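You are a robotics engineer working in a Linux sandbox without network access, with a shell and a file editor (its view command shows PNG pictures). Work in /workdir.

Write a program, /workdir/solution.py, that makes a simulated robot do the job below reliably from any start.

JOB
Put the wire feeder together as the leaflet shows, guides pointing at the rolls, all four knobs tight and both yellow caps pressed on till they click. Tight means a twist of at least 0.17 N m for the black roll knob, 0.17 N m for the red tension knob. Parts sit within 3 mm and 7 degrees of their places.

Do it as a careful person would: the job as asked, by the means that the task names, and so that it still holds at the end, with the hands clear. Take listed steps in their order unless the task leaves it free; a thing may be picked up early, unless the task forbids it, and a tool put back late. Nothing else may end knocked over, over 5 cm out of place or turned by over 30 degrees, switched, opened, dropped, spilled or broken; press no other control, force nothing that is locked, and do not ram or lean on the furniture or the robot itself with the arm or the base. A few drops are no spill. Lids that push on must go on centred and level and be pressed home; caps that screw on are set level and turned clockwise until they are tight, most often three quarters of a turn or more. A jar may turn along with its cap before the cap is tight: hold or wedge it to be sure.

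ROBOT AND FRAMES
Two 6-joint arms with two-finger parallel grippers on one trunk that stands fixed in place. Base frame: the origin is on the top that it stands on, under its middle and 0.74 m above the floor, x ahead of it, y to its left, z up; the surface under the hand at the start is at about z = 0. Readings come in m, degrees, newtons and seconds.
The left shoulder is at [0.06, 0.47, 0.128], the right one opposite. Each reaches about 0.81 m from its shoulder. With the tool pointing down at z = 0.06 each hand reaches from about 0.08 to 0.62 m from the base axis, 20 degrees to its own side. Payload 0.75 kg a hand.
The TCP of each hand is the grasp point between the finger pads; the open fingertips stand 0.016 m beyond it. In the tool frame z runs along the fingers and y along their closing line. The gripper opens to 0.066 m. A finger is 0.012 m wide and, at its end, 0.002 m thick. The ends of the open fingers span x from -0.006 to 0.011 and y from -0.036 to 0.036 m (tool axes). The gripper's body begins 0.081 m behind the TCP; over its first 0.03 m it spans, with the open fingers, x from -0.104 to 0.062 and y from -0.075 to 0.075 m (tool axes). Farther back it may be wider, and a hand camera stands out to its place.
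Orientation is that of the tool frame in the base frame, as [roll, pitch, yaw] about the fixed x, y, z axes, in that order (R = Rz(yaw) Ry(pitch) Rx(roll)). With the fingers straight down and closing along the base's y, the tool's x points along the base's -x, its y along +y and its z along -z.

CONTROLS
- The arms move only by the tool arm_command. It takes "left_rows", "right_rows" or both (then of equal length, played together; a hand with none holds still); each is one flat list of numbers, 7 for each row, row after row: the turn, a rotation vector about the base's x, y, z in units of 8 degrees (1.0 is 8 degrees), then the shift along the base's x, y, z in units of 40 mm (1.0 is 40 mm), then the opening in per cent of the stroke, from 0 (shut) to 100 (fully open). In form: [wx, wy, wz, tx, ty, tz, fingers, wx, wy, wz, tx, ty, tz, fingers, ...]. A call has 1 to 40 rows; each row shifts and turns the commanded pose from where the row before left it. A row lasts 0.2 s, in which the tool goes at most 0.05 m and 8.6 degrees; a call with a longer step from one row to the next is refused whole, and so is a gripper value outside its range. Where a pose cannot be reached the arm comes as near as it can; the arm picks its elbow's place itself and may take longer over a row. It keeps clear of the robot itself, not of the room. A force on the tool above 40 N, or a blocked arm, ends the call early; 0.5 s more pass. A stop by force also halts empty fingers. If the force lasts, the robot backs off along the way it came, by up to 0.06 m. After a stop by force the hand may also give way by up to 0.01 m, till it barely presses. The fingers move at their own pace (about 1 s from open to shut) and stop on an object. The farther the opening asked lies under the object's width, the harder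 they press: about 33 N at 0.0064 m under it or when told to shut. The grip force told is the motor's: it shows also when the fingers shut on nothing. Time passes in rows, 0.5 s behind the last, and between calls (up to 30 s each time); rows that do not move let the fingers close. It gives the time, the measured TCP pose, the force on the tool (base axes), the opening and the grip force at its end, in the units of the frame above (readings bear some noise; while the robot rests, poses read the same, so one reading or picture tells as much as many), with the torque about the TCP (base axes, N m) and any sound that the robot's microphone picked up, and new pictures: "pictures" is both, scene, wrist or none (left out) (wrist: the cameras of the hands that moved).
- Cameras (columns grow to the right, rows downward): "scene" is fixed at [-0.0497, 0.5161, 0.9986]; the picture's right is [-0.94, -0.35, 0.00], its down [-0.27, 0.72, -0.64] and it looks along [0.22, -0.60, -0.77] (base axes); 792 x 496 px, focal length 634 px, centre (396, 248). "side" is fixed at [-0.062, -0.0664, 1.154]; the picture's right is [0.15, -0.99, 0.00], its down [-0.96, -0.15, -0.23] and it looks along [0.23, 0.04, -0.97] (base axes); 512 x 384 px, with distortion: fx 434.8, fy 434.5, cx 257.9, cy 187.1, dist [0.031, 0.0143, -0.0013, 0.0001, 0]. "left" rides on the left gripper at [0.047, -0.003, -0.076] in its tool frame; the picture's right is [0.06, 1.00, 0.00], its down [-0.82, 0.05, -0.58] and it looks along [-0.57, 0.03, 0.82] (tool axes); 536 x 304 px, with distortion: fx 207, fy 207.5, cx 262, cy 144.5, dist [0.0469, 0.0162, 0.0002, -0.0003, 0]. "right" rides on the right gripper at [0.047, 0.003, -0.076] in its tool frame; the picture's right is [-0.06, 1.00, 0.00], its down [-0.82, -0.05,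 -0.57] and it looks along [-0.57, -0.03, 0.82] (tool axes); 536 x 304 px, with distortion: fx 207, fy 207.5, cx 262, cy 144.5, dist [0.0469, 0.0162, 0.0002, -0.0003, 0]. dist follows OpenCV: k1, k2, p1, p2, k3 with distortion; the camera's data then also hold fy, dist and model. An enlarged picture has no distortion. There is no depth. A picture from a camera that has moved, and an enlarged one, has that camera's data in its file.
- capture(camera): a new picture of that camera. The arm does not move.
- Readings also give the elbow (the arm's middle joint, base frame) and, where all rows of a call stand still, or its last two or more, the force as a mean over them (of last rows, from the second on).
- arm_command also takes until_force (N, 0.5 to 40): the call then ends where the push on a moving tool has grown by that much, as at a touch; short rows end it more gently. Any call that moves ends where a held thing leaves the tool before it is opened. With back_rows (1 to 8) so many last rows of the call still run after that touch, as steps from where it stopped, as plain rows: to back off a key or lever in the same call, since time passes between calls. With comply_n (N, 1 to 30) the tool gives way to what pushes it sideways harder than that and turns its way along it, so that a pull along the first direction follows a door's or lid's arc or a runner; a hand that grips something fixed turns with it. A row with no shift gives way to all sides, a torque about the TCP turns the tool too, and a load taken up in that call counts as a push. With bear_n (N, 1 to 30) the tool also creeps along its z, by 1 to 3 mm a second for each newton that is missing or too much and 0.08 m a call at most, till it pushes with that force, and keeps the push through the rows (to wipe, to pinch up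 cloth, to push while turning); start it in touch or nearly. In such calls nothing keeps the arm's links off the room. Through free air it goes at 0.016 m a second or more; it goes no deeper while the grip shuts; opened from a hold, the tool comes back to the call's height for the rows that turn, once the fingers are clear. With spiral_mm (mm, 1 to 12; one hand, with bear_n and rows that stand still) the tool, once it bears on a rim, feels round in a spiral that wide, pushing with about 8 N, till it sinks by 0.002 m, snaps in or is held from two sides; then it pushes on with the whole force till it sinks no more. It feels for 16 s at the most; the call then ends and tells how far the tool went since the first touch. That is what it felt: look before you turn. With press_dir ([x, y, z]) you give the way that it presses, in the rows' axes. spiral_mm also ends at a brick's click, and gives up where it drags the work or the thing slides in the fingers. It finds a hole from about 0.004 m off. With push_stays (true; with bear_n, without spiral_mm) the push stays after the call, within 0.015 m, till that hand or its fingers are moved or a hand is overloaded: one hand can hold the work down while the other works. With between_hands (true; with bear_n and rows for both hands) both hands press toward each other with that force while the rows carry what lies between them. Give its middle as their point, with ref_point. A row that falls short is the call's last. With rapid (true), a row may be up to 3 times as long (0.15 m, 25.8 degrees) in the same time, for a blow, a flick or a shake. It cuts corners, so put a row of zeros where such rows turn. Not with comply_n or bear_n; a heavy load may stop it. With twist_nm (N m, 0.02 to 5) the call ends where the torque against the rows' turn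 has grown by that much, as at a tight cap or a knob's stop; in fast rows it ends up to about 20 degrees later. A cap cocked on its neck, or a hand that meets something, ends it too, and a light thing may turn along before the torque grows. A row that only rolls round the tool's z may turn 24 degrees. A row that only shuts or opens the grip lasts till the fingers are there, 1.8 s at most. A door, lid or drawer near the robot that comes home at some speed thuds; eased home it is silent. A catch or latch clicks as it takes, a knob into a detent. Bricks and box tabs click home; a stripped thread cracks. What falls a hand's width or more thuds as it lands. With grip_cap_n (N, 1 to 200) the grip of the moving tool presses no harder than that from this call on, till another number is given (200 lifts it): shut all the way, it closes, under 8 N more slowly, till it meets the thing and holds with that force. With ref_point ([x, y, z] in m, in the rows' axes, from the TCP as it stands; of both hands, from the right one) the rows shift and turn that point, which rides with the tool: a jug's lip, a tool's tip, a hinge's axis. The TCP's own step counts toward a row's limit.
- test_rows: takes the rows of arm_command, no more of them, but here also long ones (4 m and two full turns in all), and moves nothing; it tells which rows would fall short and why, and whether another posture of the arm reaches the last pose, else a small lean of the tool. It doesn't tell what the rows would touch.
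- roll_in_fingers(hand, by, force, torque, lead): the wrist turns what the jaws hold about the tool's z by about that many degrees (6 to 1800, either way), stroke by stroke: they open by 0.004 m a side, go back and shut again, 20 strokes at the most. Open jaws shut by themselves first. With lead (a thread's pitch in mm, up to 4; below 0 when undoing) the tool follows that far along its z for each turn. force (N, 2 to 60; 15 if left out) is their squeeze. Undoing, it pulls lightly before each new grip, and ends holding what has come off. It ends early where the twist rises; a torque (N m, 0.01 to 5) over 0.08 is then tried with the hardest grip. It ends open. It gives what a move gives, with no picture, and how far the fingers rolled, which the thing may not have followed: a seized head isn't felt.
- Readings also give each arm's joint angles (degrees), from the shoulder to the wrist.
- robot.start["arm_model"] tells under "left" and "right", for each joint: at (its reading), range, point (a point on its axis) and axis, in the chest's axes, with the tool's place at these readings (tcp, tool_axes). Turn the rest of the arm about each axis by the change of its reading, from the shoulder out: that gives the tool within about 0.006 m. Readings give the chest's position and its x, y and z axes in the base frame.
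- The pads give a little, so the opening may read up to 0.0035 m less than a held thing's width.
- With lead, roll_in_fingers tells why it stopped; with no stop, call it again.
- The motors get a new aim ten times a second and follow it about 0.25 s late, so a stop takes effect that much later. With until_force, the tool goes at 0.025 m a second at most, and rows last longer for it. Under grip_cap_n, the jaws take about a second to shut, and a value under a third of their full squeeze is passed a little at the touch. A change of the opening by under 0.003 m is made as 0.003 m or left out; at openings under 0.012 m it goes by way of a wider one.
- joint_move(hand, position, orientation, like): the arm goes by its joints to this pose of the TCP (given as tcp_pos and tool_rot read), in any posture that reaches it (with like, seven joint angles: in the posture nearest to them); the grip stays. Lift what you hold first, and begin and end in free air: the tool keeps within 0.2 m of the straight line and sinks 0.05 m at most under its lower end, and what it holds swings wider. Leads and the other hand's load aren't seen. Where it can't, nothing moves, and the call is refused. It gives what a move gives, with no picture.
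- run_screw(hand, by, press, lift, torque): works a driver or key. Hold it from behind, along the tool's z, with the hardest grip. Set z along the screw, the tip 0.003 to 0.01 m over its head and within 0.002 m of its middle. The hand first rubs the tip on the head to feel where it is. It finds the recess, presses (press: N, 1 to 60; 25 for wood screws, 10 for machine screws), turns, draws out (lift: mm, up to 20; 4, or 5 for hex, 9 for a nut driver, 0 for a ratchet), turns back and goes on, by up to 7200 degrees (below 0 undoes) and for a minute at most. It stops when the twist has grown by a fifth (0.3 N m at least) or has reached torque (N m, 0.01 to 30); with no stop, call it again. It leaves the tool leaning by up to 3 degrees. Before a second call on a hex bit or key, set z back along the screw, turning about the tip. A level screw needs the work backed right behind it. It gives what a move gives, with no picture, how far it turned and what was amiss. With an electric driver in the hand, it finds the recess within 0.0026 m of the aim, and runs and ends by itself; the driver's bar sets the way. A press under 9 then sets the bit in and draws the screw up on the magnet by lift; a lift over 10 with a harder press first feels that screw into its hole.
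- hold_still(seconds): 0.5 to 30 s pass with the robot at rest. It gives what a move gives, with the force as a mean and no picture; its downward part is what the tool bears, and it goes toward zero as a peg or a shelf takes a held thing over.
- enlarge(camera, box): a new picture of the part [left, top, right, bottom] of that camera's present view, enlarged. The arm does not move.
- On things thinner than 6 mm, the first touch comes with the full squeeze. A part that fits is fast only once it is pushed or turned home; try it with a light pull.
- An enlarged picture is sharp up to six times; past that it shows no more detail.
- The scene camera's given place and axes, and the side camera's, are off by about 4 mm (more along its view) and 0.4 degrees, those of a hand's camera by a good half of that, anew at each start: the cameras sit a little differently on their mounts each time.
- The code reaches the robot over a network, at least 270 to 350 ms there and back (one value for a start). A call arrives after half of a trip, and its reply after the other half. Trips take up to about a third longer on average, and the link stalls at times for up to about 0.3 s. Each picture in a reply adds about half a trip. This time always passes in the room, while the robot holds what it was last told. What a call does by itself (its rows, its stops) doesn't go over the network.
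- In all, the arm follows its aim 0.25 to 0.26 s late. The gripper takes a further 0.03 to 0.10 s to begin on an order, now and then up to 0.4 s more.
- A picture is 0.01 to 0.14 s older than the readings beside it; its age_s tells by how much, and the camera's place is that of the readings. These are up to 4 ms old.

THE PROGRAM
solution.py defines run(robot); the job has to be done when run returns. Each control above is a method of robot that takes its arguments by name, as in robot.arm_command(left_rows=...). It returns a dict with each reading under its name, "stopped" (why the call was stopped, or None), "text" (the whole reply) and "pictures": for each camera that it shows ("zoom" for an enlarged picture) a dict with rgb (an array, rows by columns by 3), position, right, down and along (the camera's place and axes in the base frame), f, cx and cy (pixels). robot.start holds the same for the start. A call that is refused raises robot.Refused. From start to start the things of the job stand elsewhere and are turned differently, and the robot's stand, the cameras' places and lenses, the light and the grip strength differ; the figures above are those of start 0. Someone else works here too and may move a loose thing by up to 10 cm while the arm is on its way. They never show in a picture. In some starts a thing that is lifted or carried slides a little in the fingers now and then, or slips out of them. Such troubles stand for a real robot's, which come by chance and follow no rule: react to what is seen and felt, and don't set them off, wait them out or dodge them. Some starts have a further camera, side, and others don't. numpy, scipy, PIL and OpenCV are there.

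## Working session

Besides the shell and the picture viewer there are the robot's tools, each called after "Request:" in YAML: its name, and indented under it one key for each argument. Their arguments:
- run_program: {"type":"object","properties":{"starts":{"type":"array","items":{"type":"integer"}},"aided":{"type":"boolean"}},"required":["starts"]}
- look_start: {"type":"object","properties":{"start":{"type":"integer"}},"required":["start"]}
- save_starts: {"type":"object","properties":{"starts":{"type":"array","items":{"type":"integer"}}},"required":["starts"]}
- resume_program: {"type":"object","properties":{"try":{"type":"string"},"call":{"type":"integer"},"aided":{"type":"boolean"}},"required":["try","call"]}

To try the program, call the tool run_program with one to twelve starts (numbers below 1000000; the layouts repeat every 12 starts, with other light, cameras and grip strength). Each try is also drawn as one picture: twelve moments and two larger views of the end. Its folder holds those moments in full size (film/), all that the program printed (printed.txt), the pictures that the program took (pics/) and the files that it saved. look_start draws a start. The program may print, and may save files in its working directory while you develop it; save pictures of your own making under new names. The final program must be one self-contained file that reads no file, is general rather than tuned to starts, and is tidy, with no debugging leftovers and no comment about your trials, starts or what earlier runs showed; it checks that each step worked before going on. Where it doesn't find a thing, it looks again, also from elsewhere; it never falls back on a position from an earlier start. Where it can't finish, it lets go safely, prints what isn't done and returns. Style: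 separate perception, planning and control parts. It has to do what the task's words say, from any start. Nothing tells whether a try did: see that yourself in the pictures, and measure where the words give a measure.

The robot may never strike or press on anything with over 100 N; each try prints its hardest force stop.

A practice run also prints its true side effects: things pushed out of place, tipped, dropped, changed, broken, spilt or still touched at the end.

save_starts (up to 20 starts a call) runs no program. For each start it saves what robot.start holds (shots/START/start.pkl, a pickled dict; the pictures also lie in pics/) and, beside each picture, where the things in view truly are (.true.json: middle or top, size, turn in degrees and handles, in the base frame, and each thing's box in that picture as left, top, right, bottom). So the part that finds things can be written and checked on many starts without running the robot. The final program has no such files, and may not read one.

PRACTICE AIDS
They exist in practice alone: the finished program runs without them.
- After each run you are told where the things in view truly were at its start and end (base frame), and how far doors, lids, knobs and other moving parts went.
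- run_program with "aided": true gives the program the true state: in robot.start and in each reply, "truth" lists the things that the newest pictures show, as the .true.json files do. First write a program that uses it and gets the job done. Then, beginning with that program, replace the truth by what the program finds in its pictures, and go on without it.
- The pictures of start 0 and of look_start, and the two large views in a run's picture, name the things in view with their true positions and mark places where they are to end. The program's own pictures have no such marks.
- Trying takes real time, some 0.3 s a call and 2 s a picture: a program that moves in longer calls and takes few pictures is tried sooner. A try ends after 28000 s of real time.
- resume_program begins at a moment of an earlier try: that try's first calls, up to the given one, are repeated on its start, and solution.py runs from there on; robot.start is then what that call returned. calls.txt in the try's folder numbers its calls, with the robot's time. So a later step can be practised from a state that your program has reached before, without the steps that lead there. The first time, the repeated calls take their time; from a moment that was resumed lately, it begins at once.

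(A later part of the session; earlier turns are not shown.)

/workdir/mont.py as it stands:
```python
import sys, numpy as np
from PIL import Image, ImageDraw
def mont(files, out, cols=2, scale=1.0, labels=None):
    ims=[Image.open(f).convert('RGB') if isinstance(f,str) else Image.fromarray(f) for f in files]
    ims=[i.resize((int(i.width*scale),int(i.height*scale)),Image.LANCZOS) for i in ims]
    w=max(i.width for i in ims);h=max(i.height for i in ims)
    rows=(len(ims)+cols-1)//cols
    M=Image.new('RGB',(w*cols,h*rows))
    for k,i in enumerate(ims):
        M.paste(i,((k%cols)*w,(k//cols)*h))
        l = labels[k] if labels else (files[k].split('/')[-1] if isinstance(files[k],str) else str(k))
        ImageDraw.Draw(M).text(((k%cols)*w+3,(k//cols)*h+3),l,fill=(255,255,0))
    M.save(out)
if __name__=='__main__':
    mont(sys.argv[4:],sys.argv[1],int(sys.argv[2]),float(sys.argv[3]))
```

View /workdir/tmp/a.png

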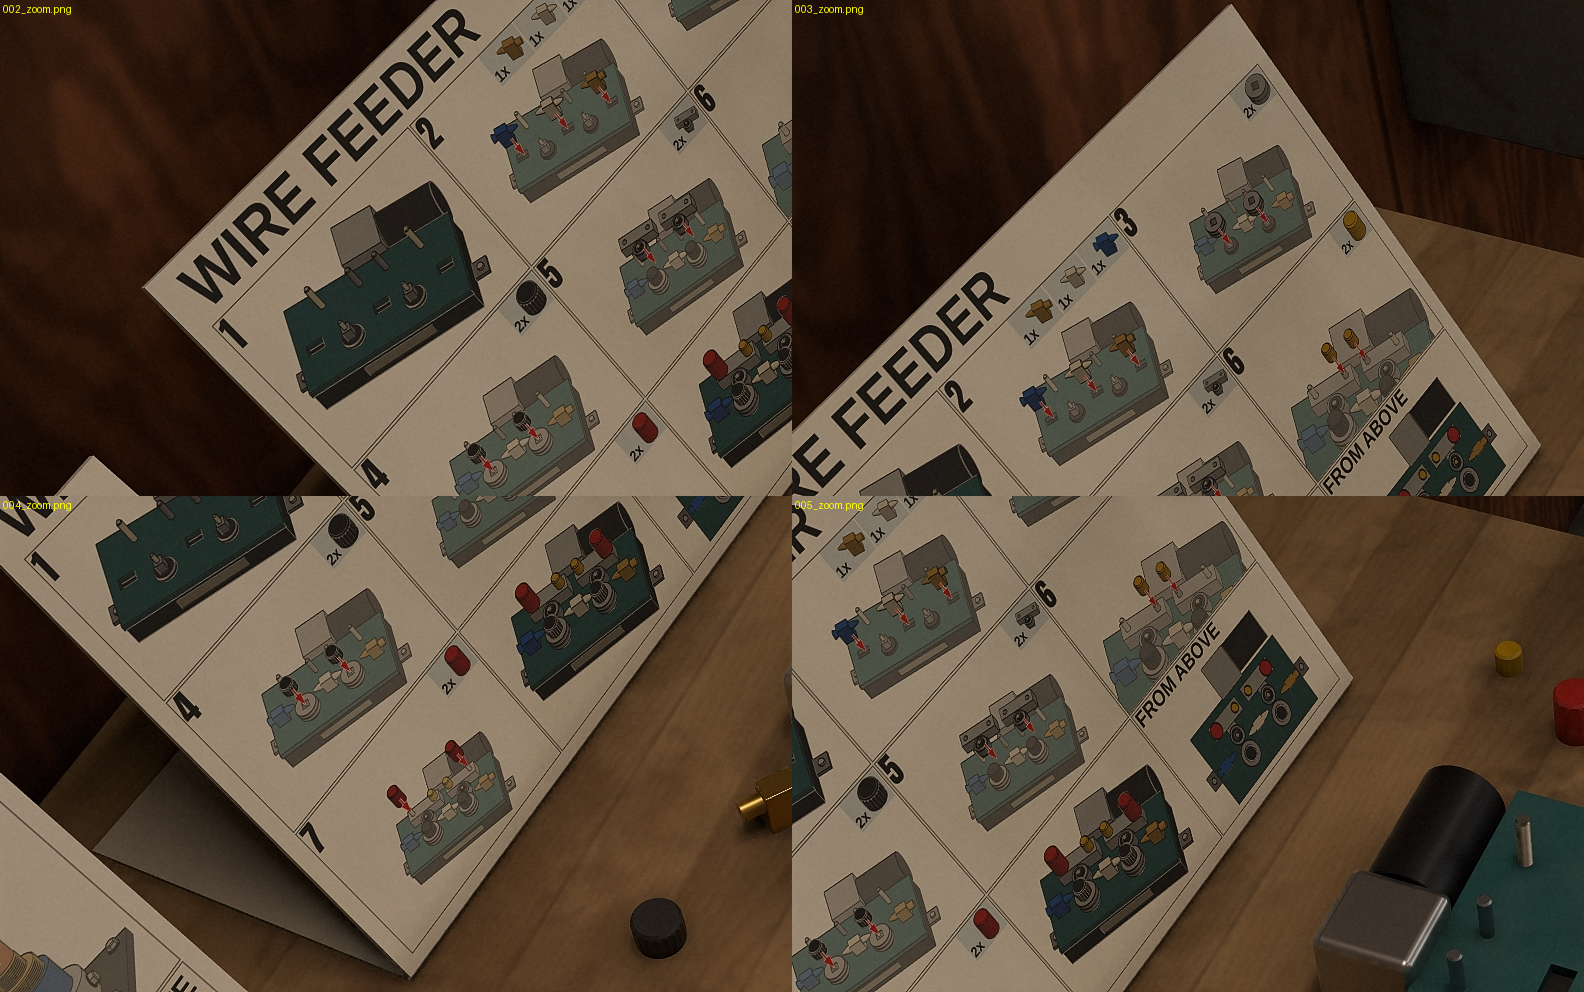

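View /workdir/tmp/b.png

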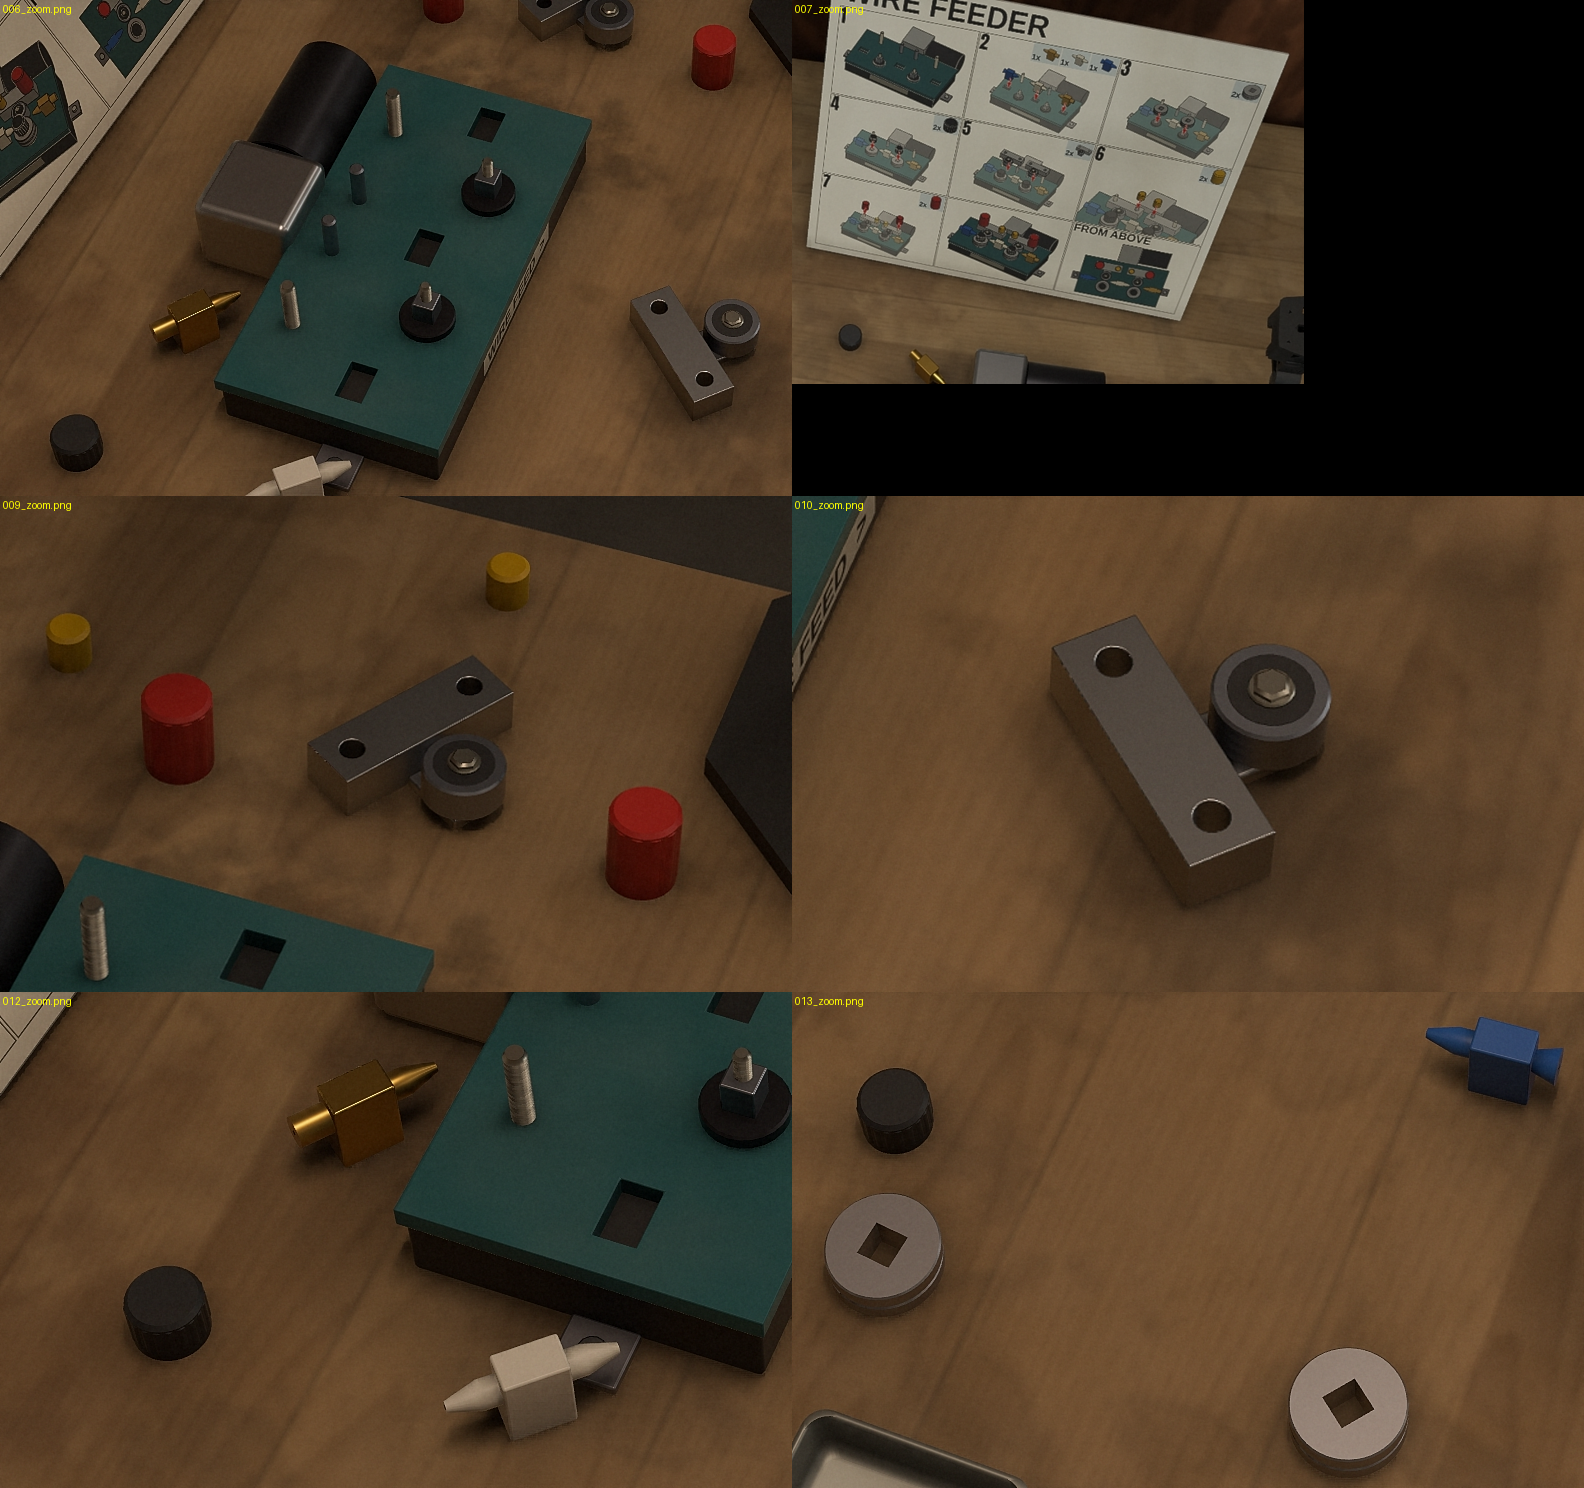

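```bash
cd /workdir; python3 - <<'EOF'
import pickle, json, numpy as np
from mont import mont
ims=[];
for s in range(12):
    d=pickle.load(open(f'shots/{s}/start.pkl','rb'))
    ims.append(d['pictures']['scene']['rgb'])
    print(s, list(d['pictures']), d['left_tcp_pos'], d['right_tcp_pos'], d['chest position'], d['arm_model']['right']['point'][0])
    for c in d['pictures']:
        p=d['pictures'][c]
        print('   ',c,p['rgb'].shape,{k:(np.round(v,3).tolist() if not isinstance(v,str) else v) for k,v in p.items() if k in ('position','along','f','dist','cx','cy')})
mont(ims[:6],'tmp/a.png',2,1.0,[str(i) for i in range(6)])
mont(ims[6:],'tmp/b.png',2,1.0,[str(i) for i in range(6,12)])
EOF
```

```text
0 ['scene', 'right', 'left', 'side'] [0.396, 0.4699, 0.2685] [0.3101, -0.4148, 0.2746] [0.0001, -0.0, 0.128] [0.06, -0.47, -0.048]
    scene (496, 792, 3) {'position': [-0.05, 0.516, 0.999], 'along': [0.222, -0.595, -0.772], 'f': 633.7, 'cx': 396.0, 'cy': 248.0}
    right (304, 536, 3) {'position': [0.264, -0.411, 0.351], 'along': [0.564, -0.037, -0.825], 'f': 207.0, 'cx': 262.0, 'cy': 144.5, 'dist': [0.047, 0.016, 0.0, -0.0, 0.0]}
    left (304, 536, 3) {'position': [0.35, 0.467, 0.344], 'along': [0.561, 0.034, -0.827], 'f': 207.0, 'cx': 262.0, 'cy': 144.5, 'dist': [0.047, 0.016, 0.0, -0.0, 0.0]}
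    side (384, 512, 3) {'position': [-0.062, -0.066, 1.154], 'along': [0.231, 0.035, -0.972], 'f': 434.8, 'cx': 257.9, 'cy': 187.1, 'dist': [0.031, 0.014, -0.001, 0.0, 0.0]}
1 ['scene', 'right', 'left', 'side'] [0.3006, 0.4702, 0.3188] [0.3183, -0.4963, 0.3236] [0.0001, 0.0002, 0.1281] [0.06, -0.47, -0.048]
    scene (496, 792, 3) {'position': [0.624, 0.509, 0.875], 'along': [-0.311, -0.634, -0.708], 'f': 681.4, 'cx': 396.0, 'cy': 248.0}
    right (304, 536, 3) {'position': [0.272, -0.494, 0.4], 'along': [0.564, -0.035, -0.825], 'f': 207.0, 'cx': 262.0, 'cy': 144.5, 'dist': [0.047, 0.016, 0.0, -0.0, 0.0]}
    left (304, 536, 3) {'position': [0.254, 0.467, 0.395], 'along': [0.563, 0.033, -0.826], 'f': 207.0, 'cx': 262.0, 'cy': 144.5, 'dist': [0.047, 0.016, 0.0, -0.0, 0.0]}
    side (384, 512, 3) {'position': [0.04, -0.35, 1.1], 'along': [0.148, 0.209, -0.967], 'f': 506.7, 'cx': 257.9, 'cy': 187.1, 'dist': [0.031, 0.014, -0.001, 0.0, 0.0]}
2 ['scene', 'right', 'left', 'side'] [0.3962, 0.4707, 0.2034] [0.286, -0.3878, 0.3492] [0.0001, 0.0, 0.1279] [0.06, -0.47, -0.048]
    scene (496, 792, 3) {'position': [-0.194, 0.474, 0.958], 'along': [0.409, -0.55, -0.728], 'f': 681.4, 'cx': 396.0, 'cy': 248.0}
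    right (304, 536, 3) {'position': [0.238, -0.385, 0.425], 'along': [0.565, -0.037, -0.824], 'f': 207.0, 'cx': 262.0, 'cy': 144.5, 'dist': [0.047, 0.016, 0.0, -0.0, 0.0]}
    left (304, 536, 3) {'position': [0.35, 0.468, 0.279], 'along': [0.564, 0.036, -0.825], 'f': 207.0, 'cx': 262.0, 'cy': 144.5, 'dist': [0.047, 0.016, 0.0, -0.0, 0.0]}
    side (384, 512, 3) {'position': [0.433, -0.03, 1.161], 'along': [-0.186, -0.105, -0.977], 'f': 496.4, 'cx': 257.9, 'cy': 187.1, 'dist': [0.031, 0.014, -0.001, 0.0, 0.0]}
3 ['scene', 'right', 'left', 'side'] [0.3964, 0.4703, 0.2671] [0.3705, -0.393, 0.273] [0.0, 0.0001, 0.128] [0.06, -0.47, -0.048]
    scene (496, 792, 3) {'position': [-0.078, 0.543, 0.944], 'along': [0.272, -0.613, -0.742], 'f': 681.4, 'cx': 396.0, 'cy': 248.0}
    right (304, 536, 3) {'position': [0.324, -0.389, 0.349], 'along': [0.564, -0.036, -0.825], 'f': 207.0, 'cx': 262.0, 'cy': 144.5, 'dist': [0.047, 0.016, 0.0, -0.0, 0.0]}
    left (304, 536, 3) {'position': [0.351, 0.467, 0.343], 'along': [0.563, 0.037, -0.826], 'f': 207.0, 'cx': 262.0, 'cy': 144.5, 'dist': [0.047, 0.016, 0.0, -0.0, 0.0]}
    side (384, 512, 3) {'position': [0.08, -0.238, 1.11], 'along': [0.124, 0.168, -0.978], 'f': 460.1, 'cx': 257.9, 'cy': 187.1, 'dist': [0.031, 0.014, -0.001, 0.0, 0.0]}
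4 ['scene', 'right', 'left', 'side'] [0.3971, 0.469, 0.2995] [0.3442, -0.3742, 0.3057] [0.0, -0.0001, 0.1279] [0.06, -0.47, -0.048]
    scene (496, 792, 3) {'position': [-0.325, 0.511, 0.877], 'along': [0.452, -0.581, -0.676], 'f': 681.4, 'cx': 396.0, 'cy': 248.0}
    right (304, 536, 3) {'position': [0.298, -0.37, 0.382], 'along': [0.563, -0.038, -0.826], 'f': 207.0, 'cx': 262.0, 'cy': 144.5, 'dist': [0.047, 0.016, 0.0, -0.0, 0.0]}
    left (304, 536, 3) {'position': [0.351, 0.466, 0.375], 'along': [0.56, 0.036, -0.827], 'f': 207.0, 'cx': 262.0, 'cy': 144.5, 'dist': [0.047, 0.016, 0.0, -0.0, 0.0]}
    side (384, 512, 3) {'position': [-0.318, -0.205, 1.423], 'along': [0.388, 0.116, -0.914], 'f': 523.4, 'cx': 257.9, 'cy': 187.1, 'dist': [0.031, 0.014, -0.001, 0.0, 0.0]}
5 ['scene', 'right', 'left', 'side'] [0.3972, 0.4706, 0.3004] [0.3624, -0.394, 0.3047] [-0.0, 0.0001, 0.1279] [0.06, -0.47, -0.048]
    scene (496, 792, 3) {'position': [-0.257, 0.437, 1.026], 'along': [0.328, -0.541, -0.774], 'f': 681.4, 'cx': 396.0, 'cy': 248.0}
    right (304, 536, 3) {'position': [0.317, -0.391, 0.381], 'along': [0.565, -0.038, -0.824], 'f': 207.0, 'cx': 262.0, 'cy': 144.5, 'dist': [0.047, 0.016, 0.0, -0.0, 0.0]}
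    left (304, 536, 3) {'position': [0.351, 0.467, 0.377], 'along': [0.563, 0.036, -0.826], 'f': 207.0, 'cx': 262.0, 'cy': 144.5, 'dist': [0.047, 0.016, 0.0, -0.0, 0.0]}
    side (384, 512, 3) {'position': [-0.212, 0.023, 1.521], 'along': [0.239, 0.008, -0.971], 'f': 523.4, 'cx': 257.9, 'cy': 187.1, 'dist': [0.031, 0.014, -0.001, 0.0, 0.0]}
6 ['scene', 'right', 'left', 'side'] [0.3953, 0.4702, 0.2032] [0.2569, -0.3931, 0.3585] [0.0, 0.0001, 0.1279] [0.06, -0.47, -0.048]
    scene (496, 792, 3) {'position': [-0.134, 0.503, 0.998], 'along': [0.228, -0.612, -0.757], 'f': 675.6, 'cx': 396.0, 'cy': 248.0}
    right (304, 536, 3) {'position': [0.212, -0.391, 0.435], 'along': [0.566, -0.037, -0.824], 'f': 207.0, 'cx': 262.0, 'cy': 144.5, 'dist': [0.047, 0.016, 0.0, -0.0, 0.0]}
    left (304, 536, 3) {'position': [0.349, 0.467, 0.279], 'along': [0.562, 0.033, -0.826], 'f': 207.0, 'cx': 262.0, 'cy': 144.5, 'dist': [0.047, 0.016, 0.0, -0.0, 0.0]}
    side (384, 512, 3) {'position': [-0.215, -0.186, 1.112], 'along': [0.326, 0.058, -0.944], 'f': 381.8, 'cx': 257.9, 'cy': 187.1, 'dist': [0.031, 0.014, -0.001, 0.0, 0.0]}
7 ['scene', 'right', 'left', 'side'] [0.3958, 0.4701, 0.2035] [0.2645, -0.3243, 0.3494] [0.0, -0.0, 0.1279] [0.06, -0.47, -0.048]
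    scene (496, 792, 3) {'position': [-0.433, -0.512, 0.859], 'along': [0.602, 0.369, -0.708], 'f': 654.0, 'cx': 396.0, 'cy': 248.0}
    right (304, 536, 3) {'position': [0.219, -0.322, 0.426], 'along': [0.567, -0.04, -0.823], 'f': 207.0, 'cx': 262.0, 'cy': 144.5, 'dist': [0.047, 0.016, 0.0, -0.0, 0.0]}
    left (304, 536, 3) {'position': [0.35, 0.467, 0.279], 'along': [0.564, 0.035, -0.825], 'f': 207.0, 'cx': 262.0, 'cy': 144.5, 'dist': [0.047, 0.016, 0.0, -0.0, 0.0]}
    side (384, 512, 3) {'position': [0.011, 0.332, 1.132], 'along': [0.161, -0.44, -0.884], 'f': 431.7, 'cx': 257.9, 'cy': 187.1, 'dist': [0.031, 0.014, -0.001, 0.0, 0.0]}
8 ['scene', 'right', 'left', 'side'] [0.3955, 0.4707, 0.2032] [0.3064, -0.3285, 0.3356] [0.0, 0.0, 0.128] [0.06, -0.47, -0.048]
    scene (496, 792, 3) {'position': [0.051, -0.572, 0.99], 'along': [0.174, 0.412, -0.895], 'f': 638.6, 'cx': 396.0, 'cy': 248.0}
    right (304, 536, 3) {'position': [0.26, -0.326, 0.412], 'along': [0.565, -0.042, -0.824], 'f': 207.0, 'cx': 262.0, 'cy': 144.5, 'dist': [0.047, 0.016, 0.0, -0.0, 0.0]}
    left (304, 536, 3) {'position': [0.349, 0.468, 0.279], 'along': [0.562, 0.034, -0.826], 'f': 207.0, 'cx': 262.0, 'cy': 144.5, 'dist': [0.047, 0.016, 0.0, -0.0, 0.0]}
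    side (384, 512, 3) {'position': [0.098, 0.036, 1.167], 'along': [0.155, -0.05, -0.987], 'f': 389.2, 'cx': 257.9, 'cy': 187.1, 'dist': [0.031, 0.014, -0.001, 0.0, 0.0]}
9 ['scene', 'right', 'left', 'side'] [0.3009, 0.4703, 0.325] [0.3011, -0.332, 0.3341] [-0.0, -0.0002, 0.1279] [0.06, -0.47, -0.048]
    scene (496, 792, 3) {'position': [-0.18, 0.432, 0.983], 'along': [0.367, -0.545, -0.754], 'f': 681.4, 'cx': 396.0, 'cy': 248.0}
    right (304, 536, 3) {'position': [0.256, -0.329, 0.41], 'along': [0.566, -0.039, -0.824], 'f': 207.0, 'cx': 262.0, 'cy': 144.5, 'dist': [0.047, 0.016, 0.0, -0.0, 0.0]}
    left (304, 536, 3) {'position': [0.254, 0.467, 0.401], 'along': [0.565, 0.034, -0.824], 'f': 207.0, 'cx': 262.0, 'cy': 144.5, 'dist': [0.047, 0.016, 0.0, -0.0, 0.0]}
    side (384, 512, 3) {'position': [-0.136, 0.089, 1.483], 'along': [0.284, -0.053, -0.957], 'f': 523.4, 'cx': 257.9, 'cy': 187.1, 'dist': [0.031, 0.014, -0.001, 0.0, 0.0]}
10 ['scene', 'right', 'left', 'side'] [0.3952, 0.471, 0.2034] [0.2623, -0.3263, 0.3483] [0.0002, 0.0, 0.1279] [0.06, -0.47, -0.048]
    scene (496, 792, 3) {'position': [-0.219, -0.709, 0.844], 'along': [0.458, 0.573, -0.68], 'f': 663.1, 'cx': 396.0, 'cy': 248.0}
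    right (304, 536, 3) {'position': [0.217, -0.323, 0.425], 'along': [0.565, -0.041, -0.824], 'f': 207.0, 'cx': 262.0, 'cy': 144.5, 'dist': [0.047, 0.016, 0.0, -0.0, 0.0]}
    left (304, 536, 3) {'position': [0.349, 0.468, 0.279], 'along': [0.561, 0.035, -0.827], 'f': 207.0, 'cx': 262.0, 'cy': 144.5, 'dist': [0.047, 0.016, 0.0, -0.0, 0.0]}
    side (384, 512, 3) {'position': [-0.005, 0.37, 1.17], 'along': [0.211, -0.471, -0.856], 'f': 516.1, 'cx': 257.9, 'cy': 187.1, 'dist': [0.031, 0.014, -0.001, 0.0, 0.0]}
11 ['scene', 'right', 'left', 'side'] [0.3007, 0.4697, 0.3249] [0.2884, -0.3786, 0.3309] [-0.0001, -0.0001, 0.1281] [0.06, -0.47, -0.048]
    scene (496, 792, 3) {'position': [-0.114, 0.579, 0.911], 'along': [0.404, -0.575, -0.711], 'f': 681.4, 'cx': 396.0, 'cy': 248.0}
    right (304, 536, 3) {'position': [0.243, -0.376, 0.407], 'along': [0.566, -0.037, -0.824], 'f': 207.0, 'cx': 262.0, 'cy': 144.5, 'dist': [0.047, 0.016, 0.0, -0.0, 0.0]}
    left (304, 536, 3) {'position': [0.255, 0.467, 0.4], 'along': [0.565, 0.034, -0.824], 'f': 207.0, 'cx': 262.0, 'cy': 144.5, 'dist': [0.047, 0.016, 0.0, -0.0, 0.0]}
    side (384, 512, 3) {'position': [-0.122, -0.01, 1.471], 'along': [0.214, 0.031, -0.976], 'f': 523.4, 'cx': 257.9, 'cy': 187.1, 'dist': [0.031, 0.014, -0.001, 0.0, 0.0]}
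```

View /workdir/tmp/a.png

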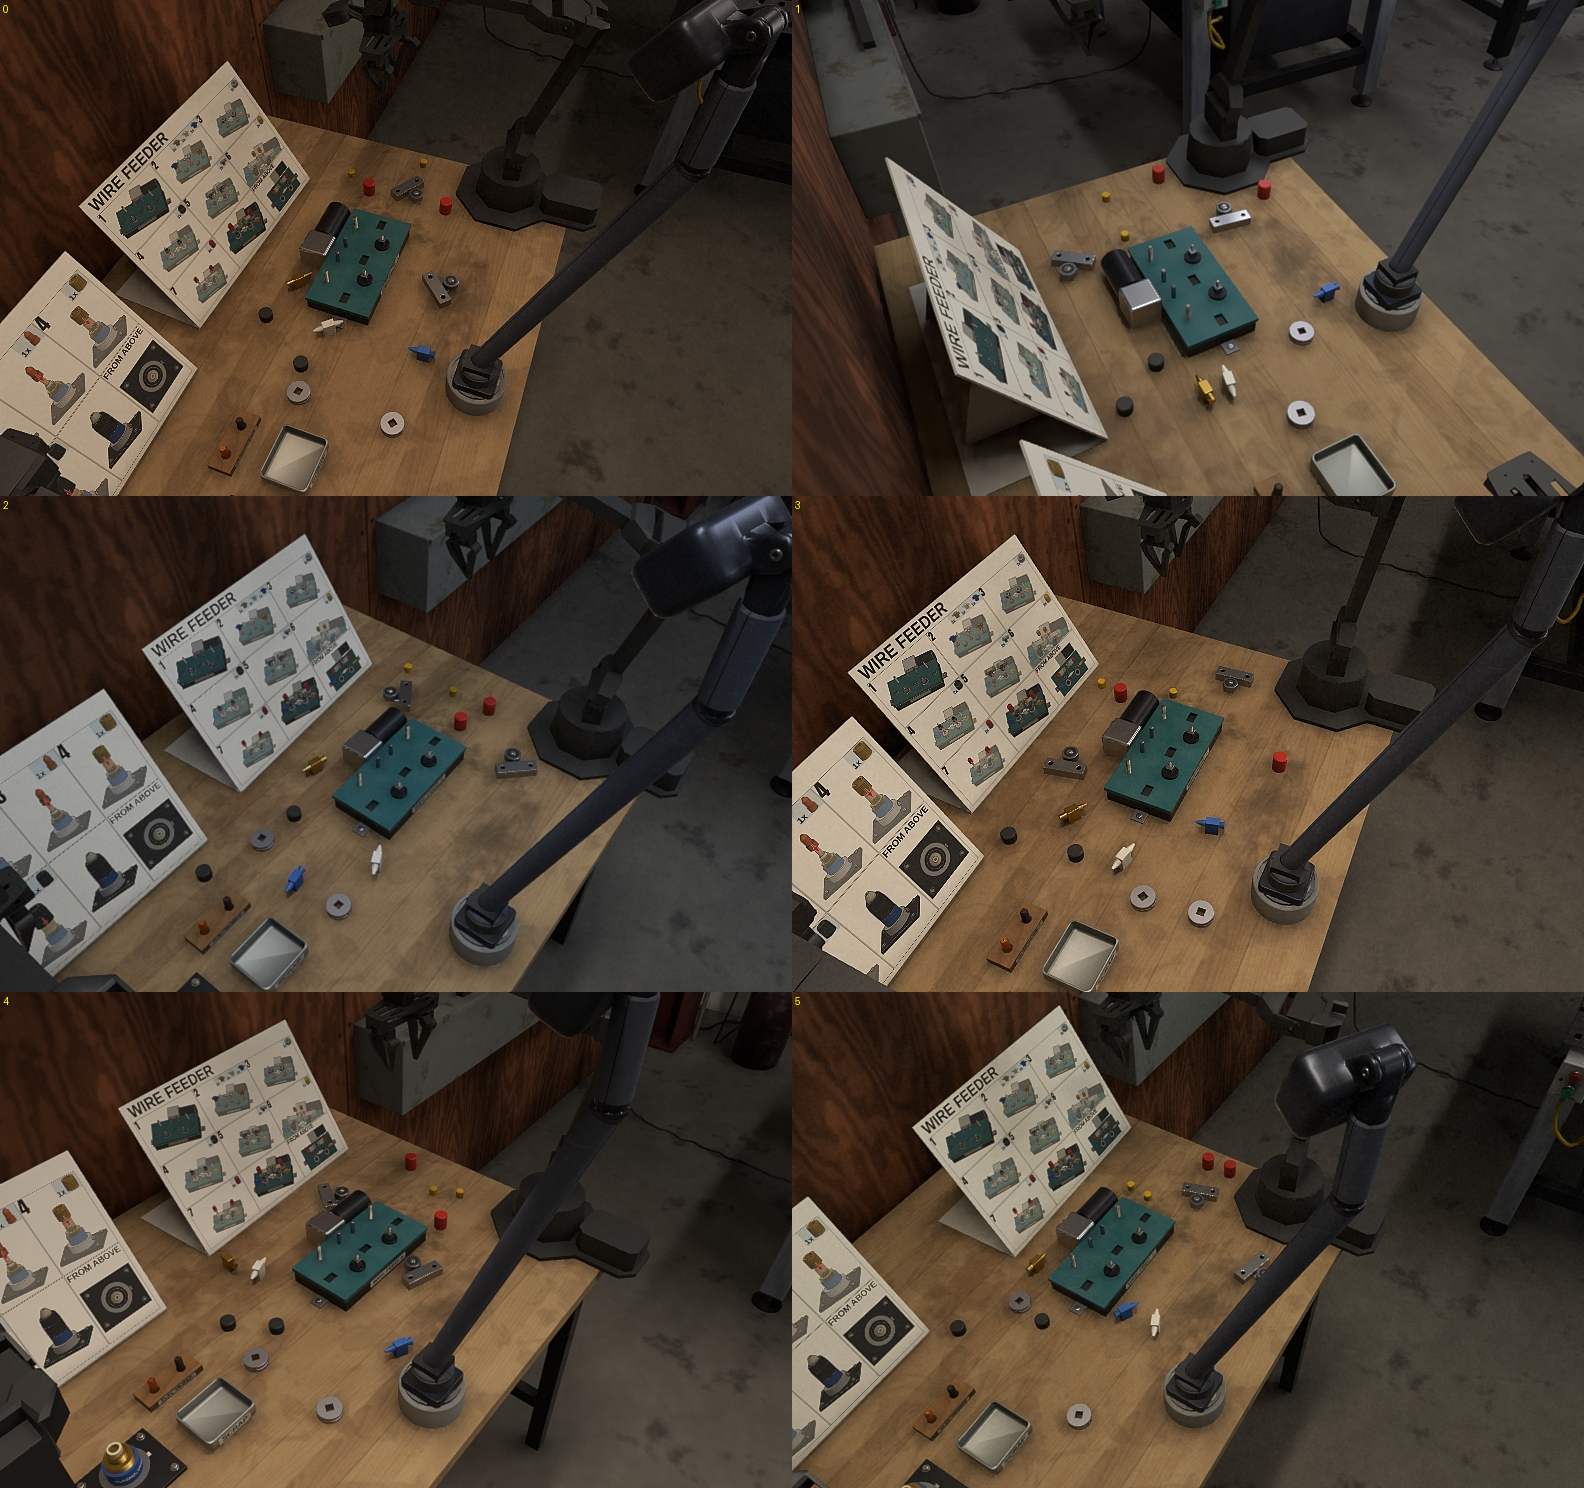

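View /workdir/tmp/b.png

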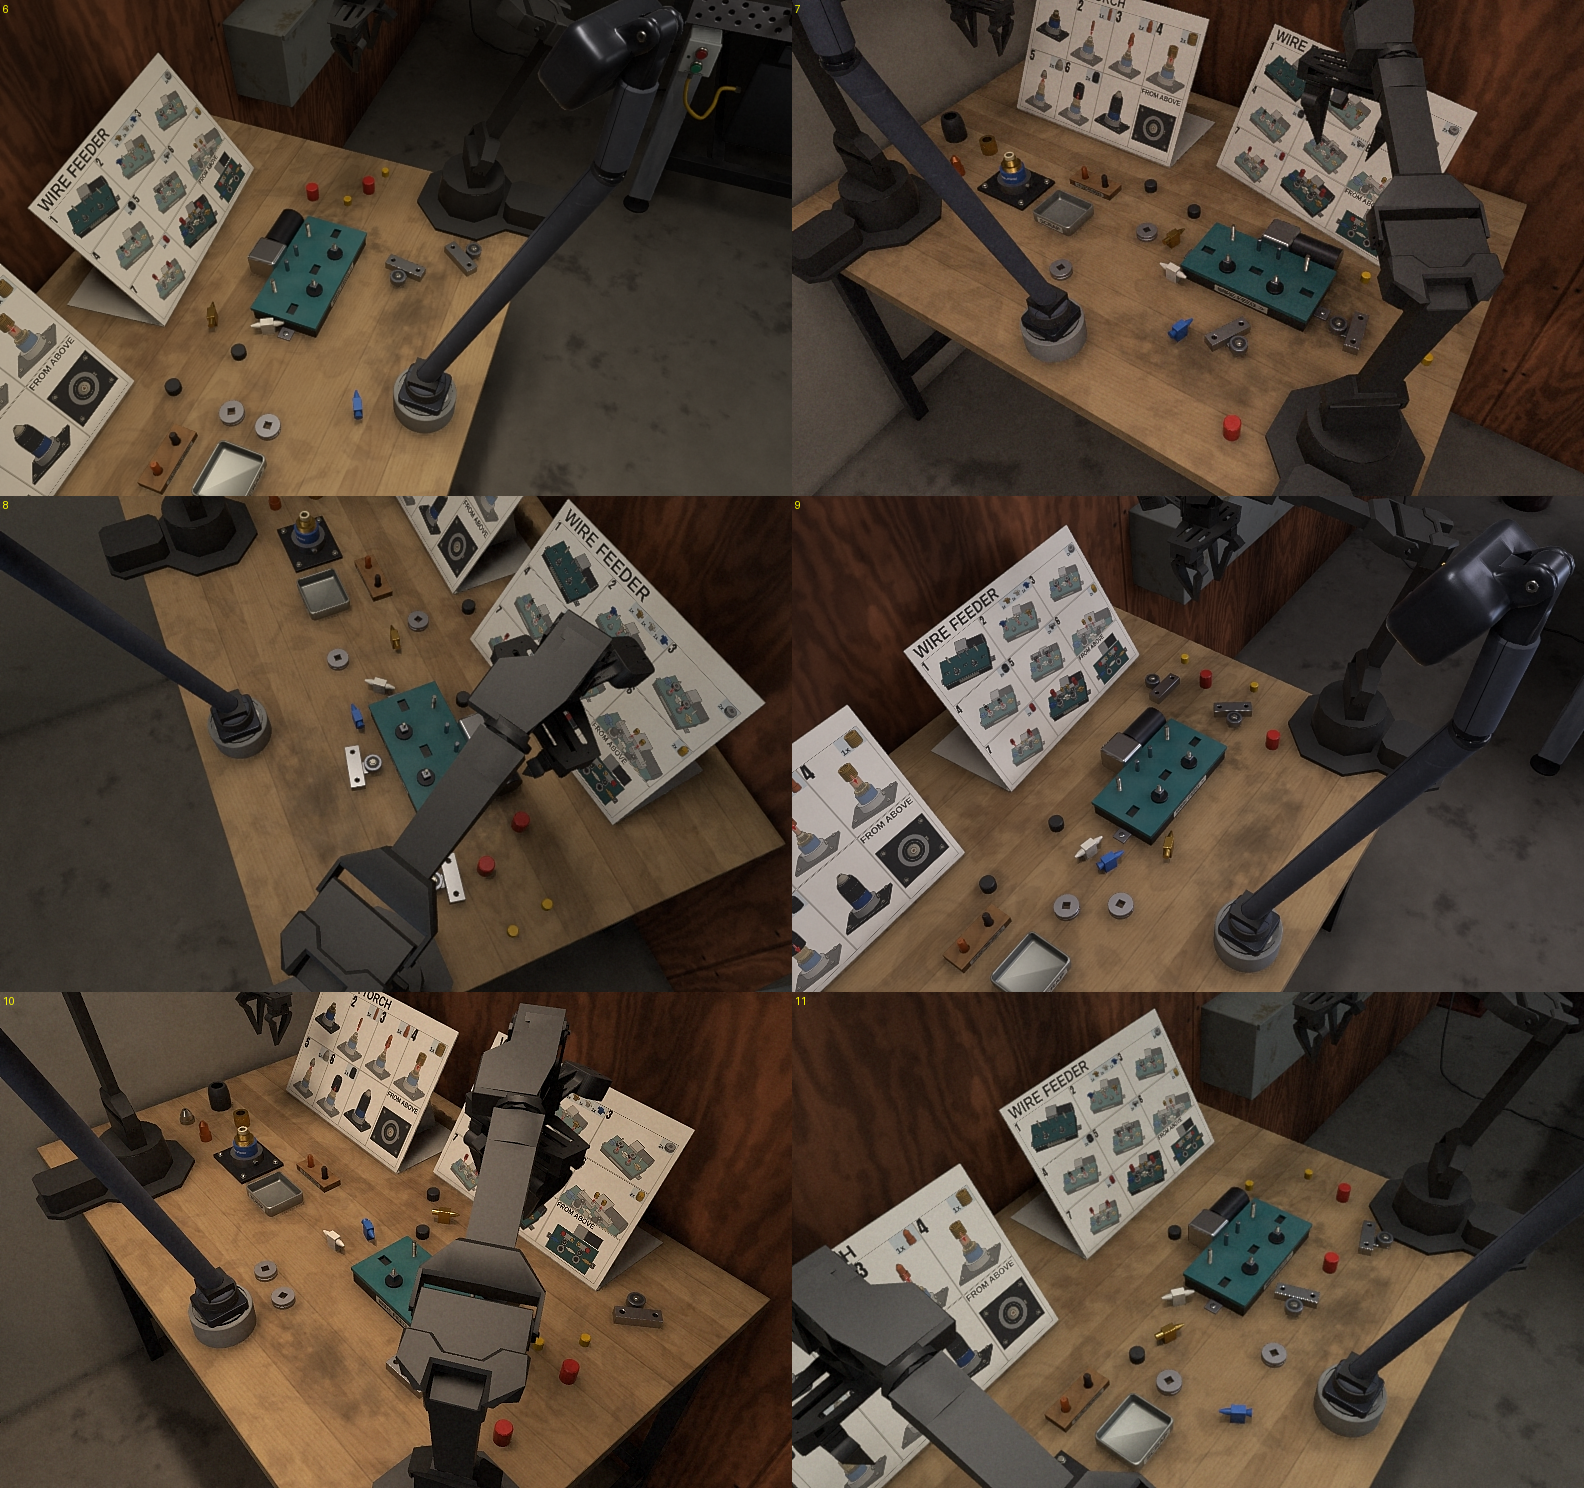

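```bash
cd /workdir; python3 -c "import matplotlib; print(matplotlib.__version__)"; python3 -c "import numba" ; python3 -c "import torch"; python3 -c "import sklearn"; which gcc g++ cc; pip list 2>/dev/null; python3 - <<'EOF'
import pickle, json, numpy as np, glob
from mont import mont
for s in range(12):
    T={}
    for f in glob.glob(f'shots/{s}/pics/*.true.json'):
        for t in json.load(open(f))['things']:
            T[(t['name'],tuple(t.get('centre',t.get('top',[]))))]=t
    print(s,'; '.join(f"{k[0].split()[0]} {k[1][0]:.3f},{k[1][1]:.3f} {t.get('yaw'):.0f}" for k,t in sorted(T.items()) if k[1][1]<0.2))
    if s in(7,10): print('   ',[ (k,t['size']) for k,t in T.items() if k[1][1]>=0.2])
    print('    sizes', {k[0]:t['size'] for k,t in T.items() if k[1][1]<0.2}) if s<3 else None
ims=[];
for s in range(12):
    d=pickle.load(open(f'shots/{s}/start.pkl','rb'))
    ims.append(d['pictures']['right']['rgb'])
mont(ims,'tmp/a.png',3,1.0,[str(i) for i in range(12)])
EOF
```

```text
0 black 0.296,0.062 -92; black 0.400,-0.007 -164; blue 0.105,-0.026 4; brass 0.373,-0.097 -128; drive 0.108,0.111 -129; drive 0.276,0.113 174; pressure 0.111,-0.181 -44; pressure 0.250,-0.394 -123; red 0.169,-0.375 -176; red 0.340,-0.372 -142; white 0.278,-0.018 -138; yellow 0.257,-0.491 -100; yellow 0.396,-0.406 -100
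    sizes {'blue wire guide': [0.048, 0.014, 0.03], 'white wire guide': [0.056, 0.014, 0.03], 'brass wire guide': [0.051, 0.014, 0.03], 'drive roll': [0.04, 0.04, 0.014], 'pressure arm': [0.074, 0.057, 0.023], 'black roll knob': [0.025, 0.025, 0.018], 'red tension knob': [0.025, 0.025, 0.032], 'yellow pivot cap': [0.016, 0.016, 0.016]}
1 black 0.388,-0.065 113; black 0.461,-0.014 34; blue 0.080,-0.061 1; brass 0.347,0.017 -88; drive 0.157,-0.014 -99; drive 0.239,0.110 79; pressure 0.132,-0.308 -6; pressure 0.438,-0.312 144; red 0.034,-0.335 -101; red 0.198,-0.469 -54; white 0.309,0.022 -101; yellow 0.314,-0.460 92; yellow 0.323,-0.344 55
    sizes {'blue wire guide': [0.048, 0.014, 0.03], 'white wire guide': [0.056, 0.014, 0.03], 'brass wire guide': [0.051, 0.014, 0.03], 'drive roll': [0.04, 0.04, 0.014], 'pressure arm': [0.074, 0.057, 0.023], 'black roll knob': [0.025, 0.025, 0.018], 'red tension knob': [0.025, 0.025, 0.032], 'yellow pivot cap': [0.016, 0.016, 0.016]}
2 black 0.381,0.004 -61; black 0.416,0.180 -52; blue 0.284,0.108 100; brass 0.420,-0.095 76; drive 0.202,0.096 178; drive 0.387,0.076 -79; pressure 0.135,-0.327 43; pressure 0.417,-0.344 122; red 0.247,-0.423 -77; red 0.269,-0.353 16; white 0.202,-0.001 -63; yellow 0.333,-0.423 135; yellow 0.450,-0.428 27
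    sizes {'blue wire guide': [0.048, 0.014, 0.03], 'white wire guide': [0.056, 0.014, 0.03], 'brass wire guide': [0.051, 0.014, 0.03], 'drive roll': [0.04, 0.04, 0.014], 'pressure arm': [0.074, 0.057, 0.023], 'black roll knob': [0.025, 0.025, 0.018], 'red tension knob': [0.025, 0.025, 0.032], 'yellow pivot cap': [0.016, 0.016, 0.016]}
3 black 0.329,0.067 -37; black 0.447,0.082 11; blue 0.150,-0.065 15; brass 0.369,0.003 -121; drive 0.102,0.084 4; drive 0.194,0.096 62; pressure 0.245,-0.410 -176; pressure 0.438,-0.095 12; red 0.089,-0.243 154; red 0.432,-0.286 38; white 0.251,0.048 -100; yellow 0.340,-0.334 131; yellow 0.483,-0.301 -74
4 black 0.283,0.045 -26; black 0.352,0.090 19; blue 0.092,-0.038 65; brass 0.457,-0.005 -6; drive 0.105,0.111 -126; drive 0.260,0.113 -126; pressure 0.179,-0.205 72; pressure 0.435,-0.273 -35; red 0.220,-0.337 -89; red 0.381,-0.455 71; white 0.396,-0.024 110; yellow 0.242,-0.438 -114; yellow 0.290,-0.411 81
5 black 0.305,0.014 -78; black 0.421,0.102 3; blue 0.186,-0.079 -115; brass 0.389,-0.079 -95; drive 0.140,0.123 25; drive 0.365,0.003 -96; leaflet 0.548,-0.280 -87; pressure 0.027,-0.278 -105; pressure 0.220,-0.383 -163; red 0.203,-0.483 169; red 0.253,-0.479 18; white 0.128,-0.081 116; yellow 0.312,-0.335 -179; yellow 0.357,-0.340 -30
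6 black 0.326,0.022 -124; black 0.394,0.118 -75; blue 0.097,0.046 -63; brass 0.403,-0.025 -63; drive 0.216,0.126 -82; drive 0.281,0.125 -60; pressure 0.023,-0.323 -37; pressure 0.125,-0.235 173; red 0.268,-0.426 -30; red 0.369,-0.368 -34; white 0.302,-0.039 -152; yellow 0.253,-0.483 53; yellow 0.295,-0.376 -135
7 black 0.368,-0.037 -77; black 0.387,0.076 20; blue 0.110,-0.170 -16; brass 0.281,-0.048 -14; drive 0.115,0.083 -19; drive 0.273,0.008 59; pressure 0.138,-0.251 -27; pressure 0.253,-0.394 -172; red -0.001,-0.324 28; red 0.368,-0.529 37; white 0.206,-0.093 85; yellow 0.266,-0.523 -109; yellow 0.379,-0.380 164
    [(('brass retaining cap', (0.31, 0.44, 0.016)), [0.034, 0.034, 0.031]), (('copper nozzle', (0.22, 0.44, 0.023)), [0.025, 0.025, 0.046]), (('leaflet', (0.559, 0.29, 0.133)), [0.42, 0.193, 0.265])]
8 black 0.378,-0.093 -113; black 0.475,0.087 18; blue 0.191,-0.056 88; brass 0.316,0.071 80; drive 0.204,0.073 -92; drive 0.374,0.094 25; pressure 0.171,-0.146 77; pressure 0.207,-0.371 -102; red 0.279,-0.379 -138; red 0.362,-0.336 109; white 0.252,-0.014 139; yellow 0.274,-0.481 123; yellow 0.340,-0.467 100
9 black 0.374,0.003 -109; black 0.386,0.152 177; blue 0.249,0.011 -110; brass 0.188,-0.064 -66; drive 0.190,0.063 -82; drive 0.257,0.112 -146; pressure 0.257,-0.381 -144; pressure 0.428,-0.368 90; red 0.161,-0.364 -155; red 0.354,-0.431 -121; white 0.293,0.014 -101; yellow 0.265,-0.474 -111; yellow 0.429,-0.465 -143
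10 black 0.386,-0.042 -148; black 0.473,0.028 -63; blue 0.306,0.015 -107; brass 0.444,-0.040 -50; drive 0.100,-0.017 23; drive 0.110,0.055 72; pressure 0.178,-0.267 94; pressure 0.536,-0.403 133; red 0.199,-0.427 -81; red 0.350,-0.418 137; white 0.241,0.036 -85; yellow 0.359,-0.350 -85; yellow 0.421,-0.391 19
    [(('brass retaining cap', (0.31, 0.49, 0.016)), [0.034, 0.034, 0.031]), (('leaflet', (0.559, 0.34, 0.133)), [0.42, 0.193, 0.265]), (('copper nozzle', (0.22, 0.49, 0.023)), [0.025, 0.025, 0.046])]
11 black 0.311,0.112 -95; black 0.424,-0.144 161; blue 0.127,0.114 32; brass 0.291,0.051 -115; drive 0.135,-0.014 -123; drive 0.240,0.123 -112; pressure 0.110,-0.345 -71; pressure 0.159,-0.126 -163; red 0.150,-0.237 -164; red 0.214,-0.420 122; white 0.324,-0.017 -129; yellow 0.301,-0.439 -50; yellow 0.381,-0.339 122Traceback (most recent call last):
  File "<string>", line 1, in <module>
    import matplotlib; print(matplotlib.__version__)
    ^^^^^^^^^^^^^^^^^
ModuleNotFoundError: No module named 'matplotlib'
Traceback (most recent call last):
  File "<string>", line 1, in <module>
    import numba
ModuleNotFoundError: No module named 'numba'
Traceback (most recent call last):
  File "<string>", line 1, in <module>
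    import torch
ModuleNotFoundError: No module named 'torch'
Traceback (most recent call last):
  File "<string>", line 1, in <module>
    import sklearn
ModuleNotFoundError: No module named 'sklearn'
which: no gcc in (/usr/local/sbin:/usr/local/bin:/usr/sbin:/usr/bin:/sbin:/bin)
which: no g++ in (/usr/local/sbin:/usr/local/bin:/usr/sbin:/usr/bin:/sbin:/bin)
which: no cc in (/usr/local/sbin:/usr/local/bin:/usr/sbin:/usr/bin:/sbin:/bin)
```

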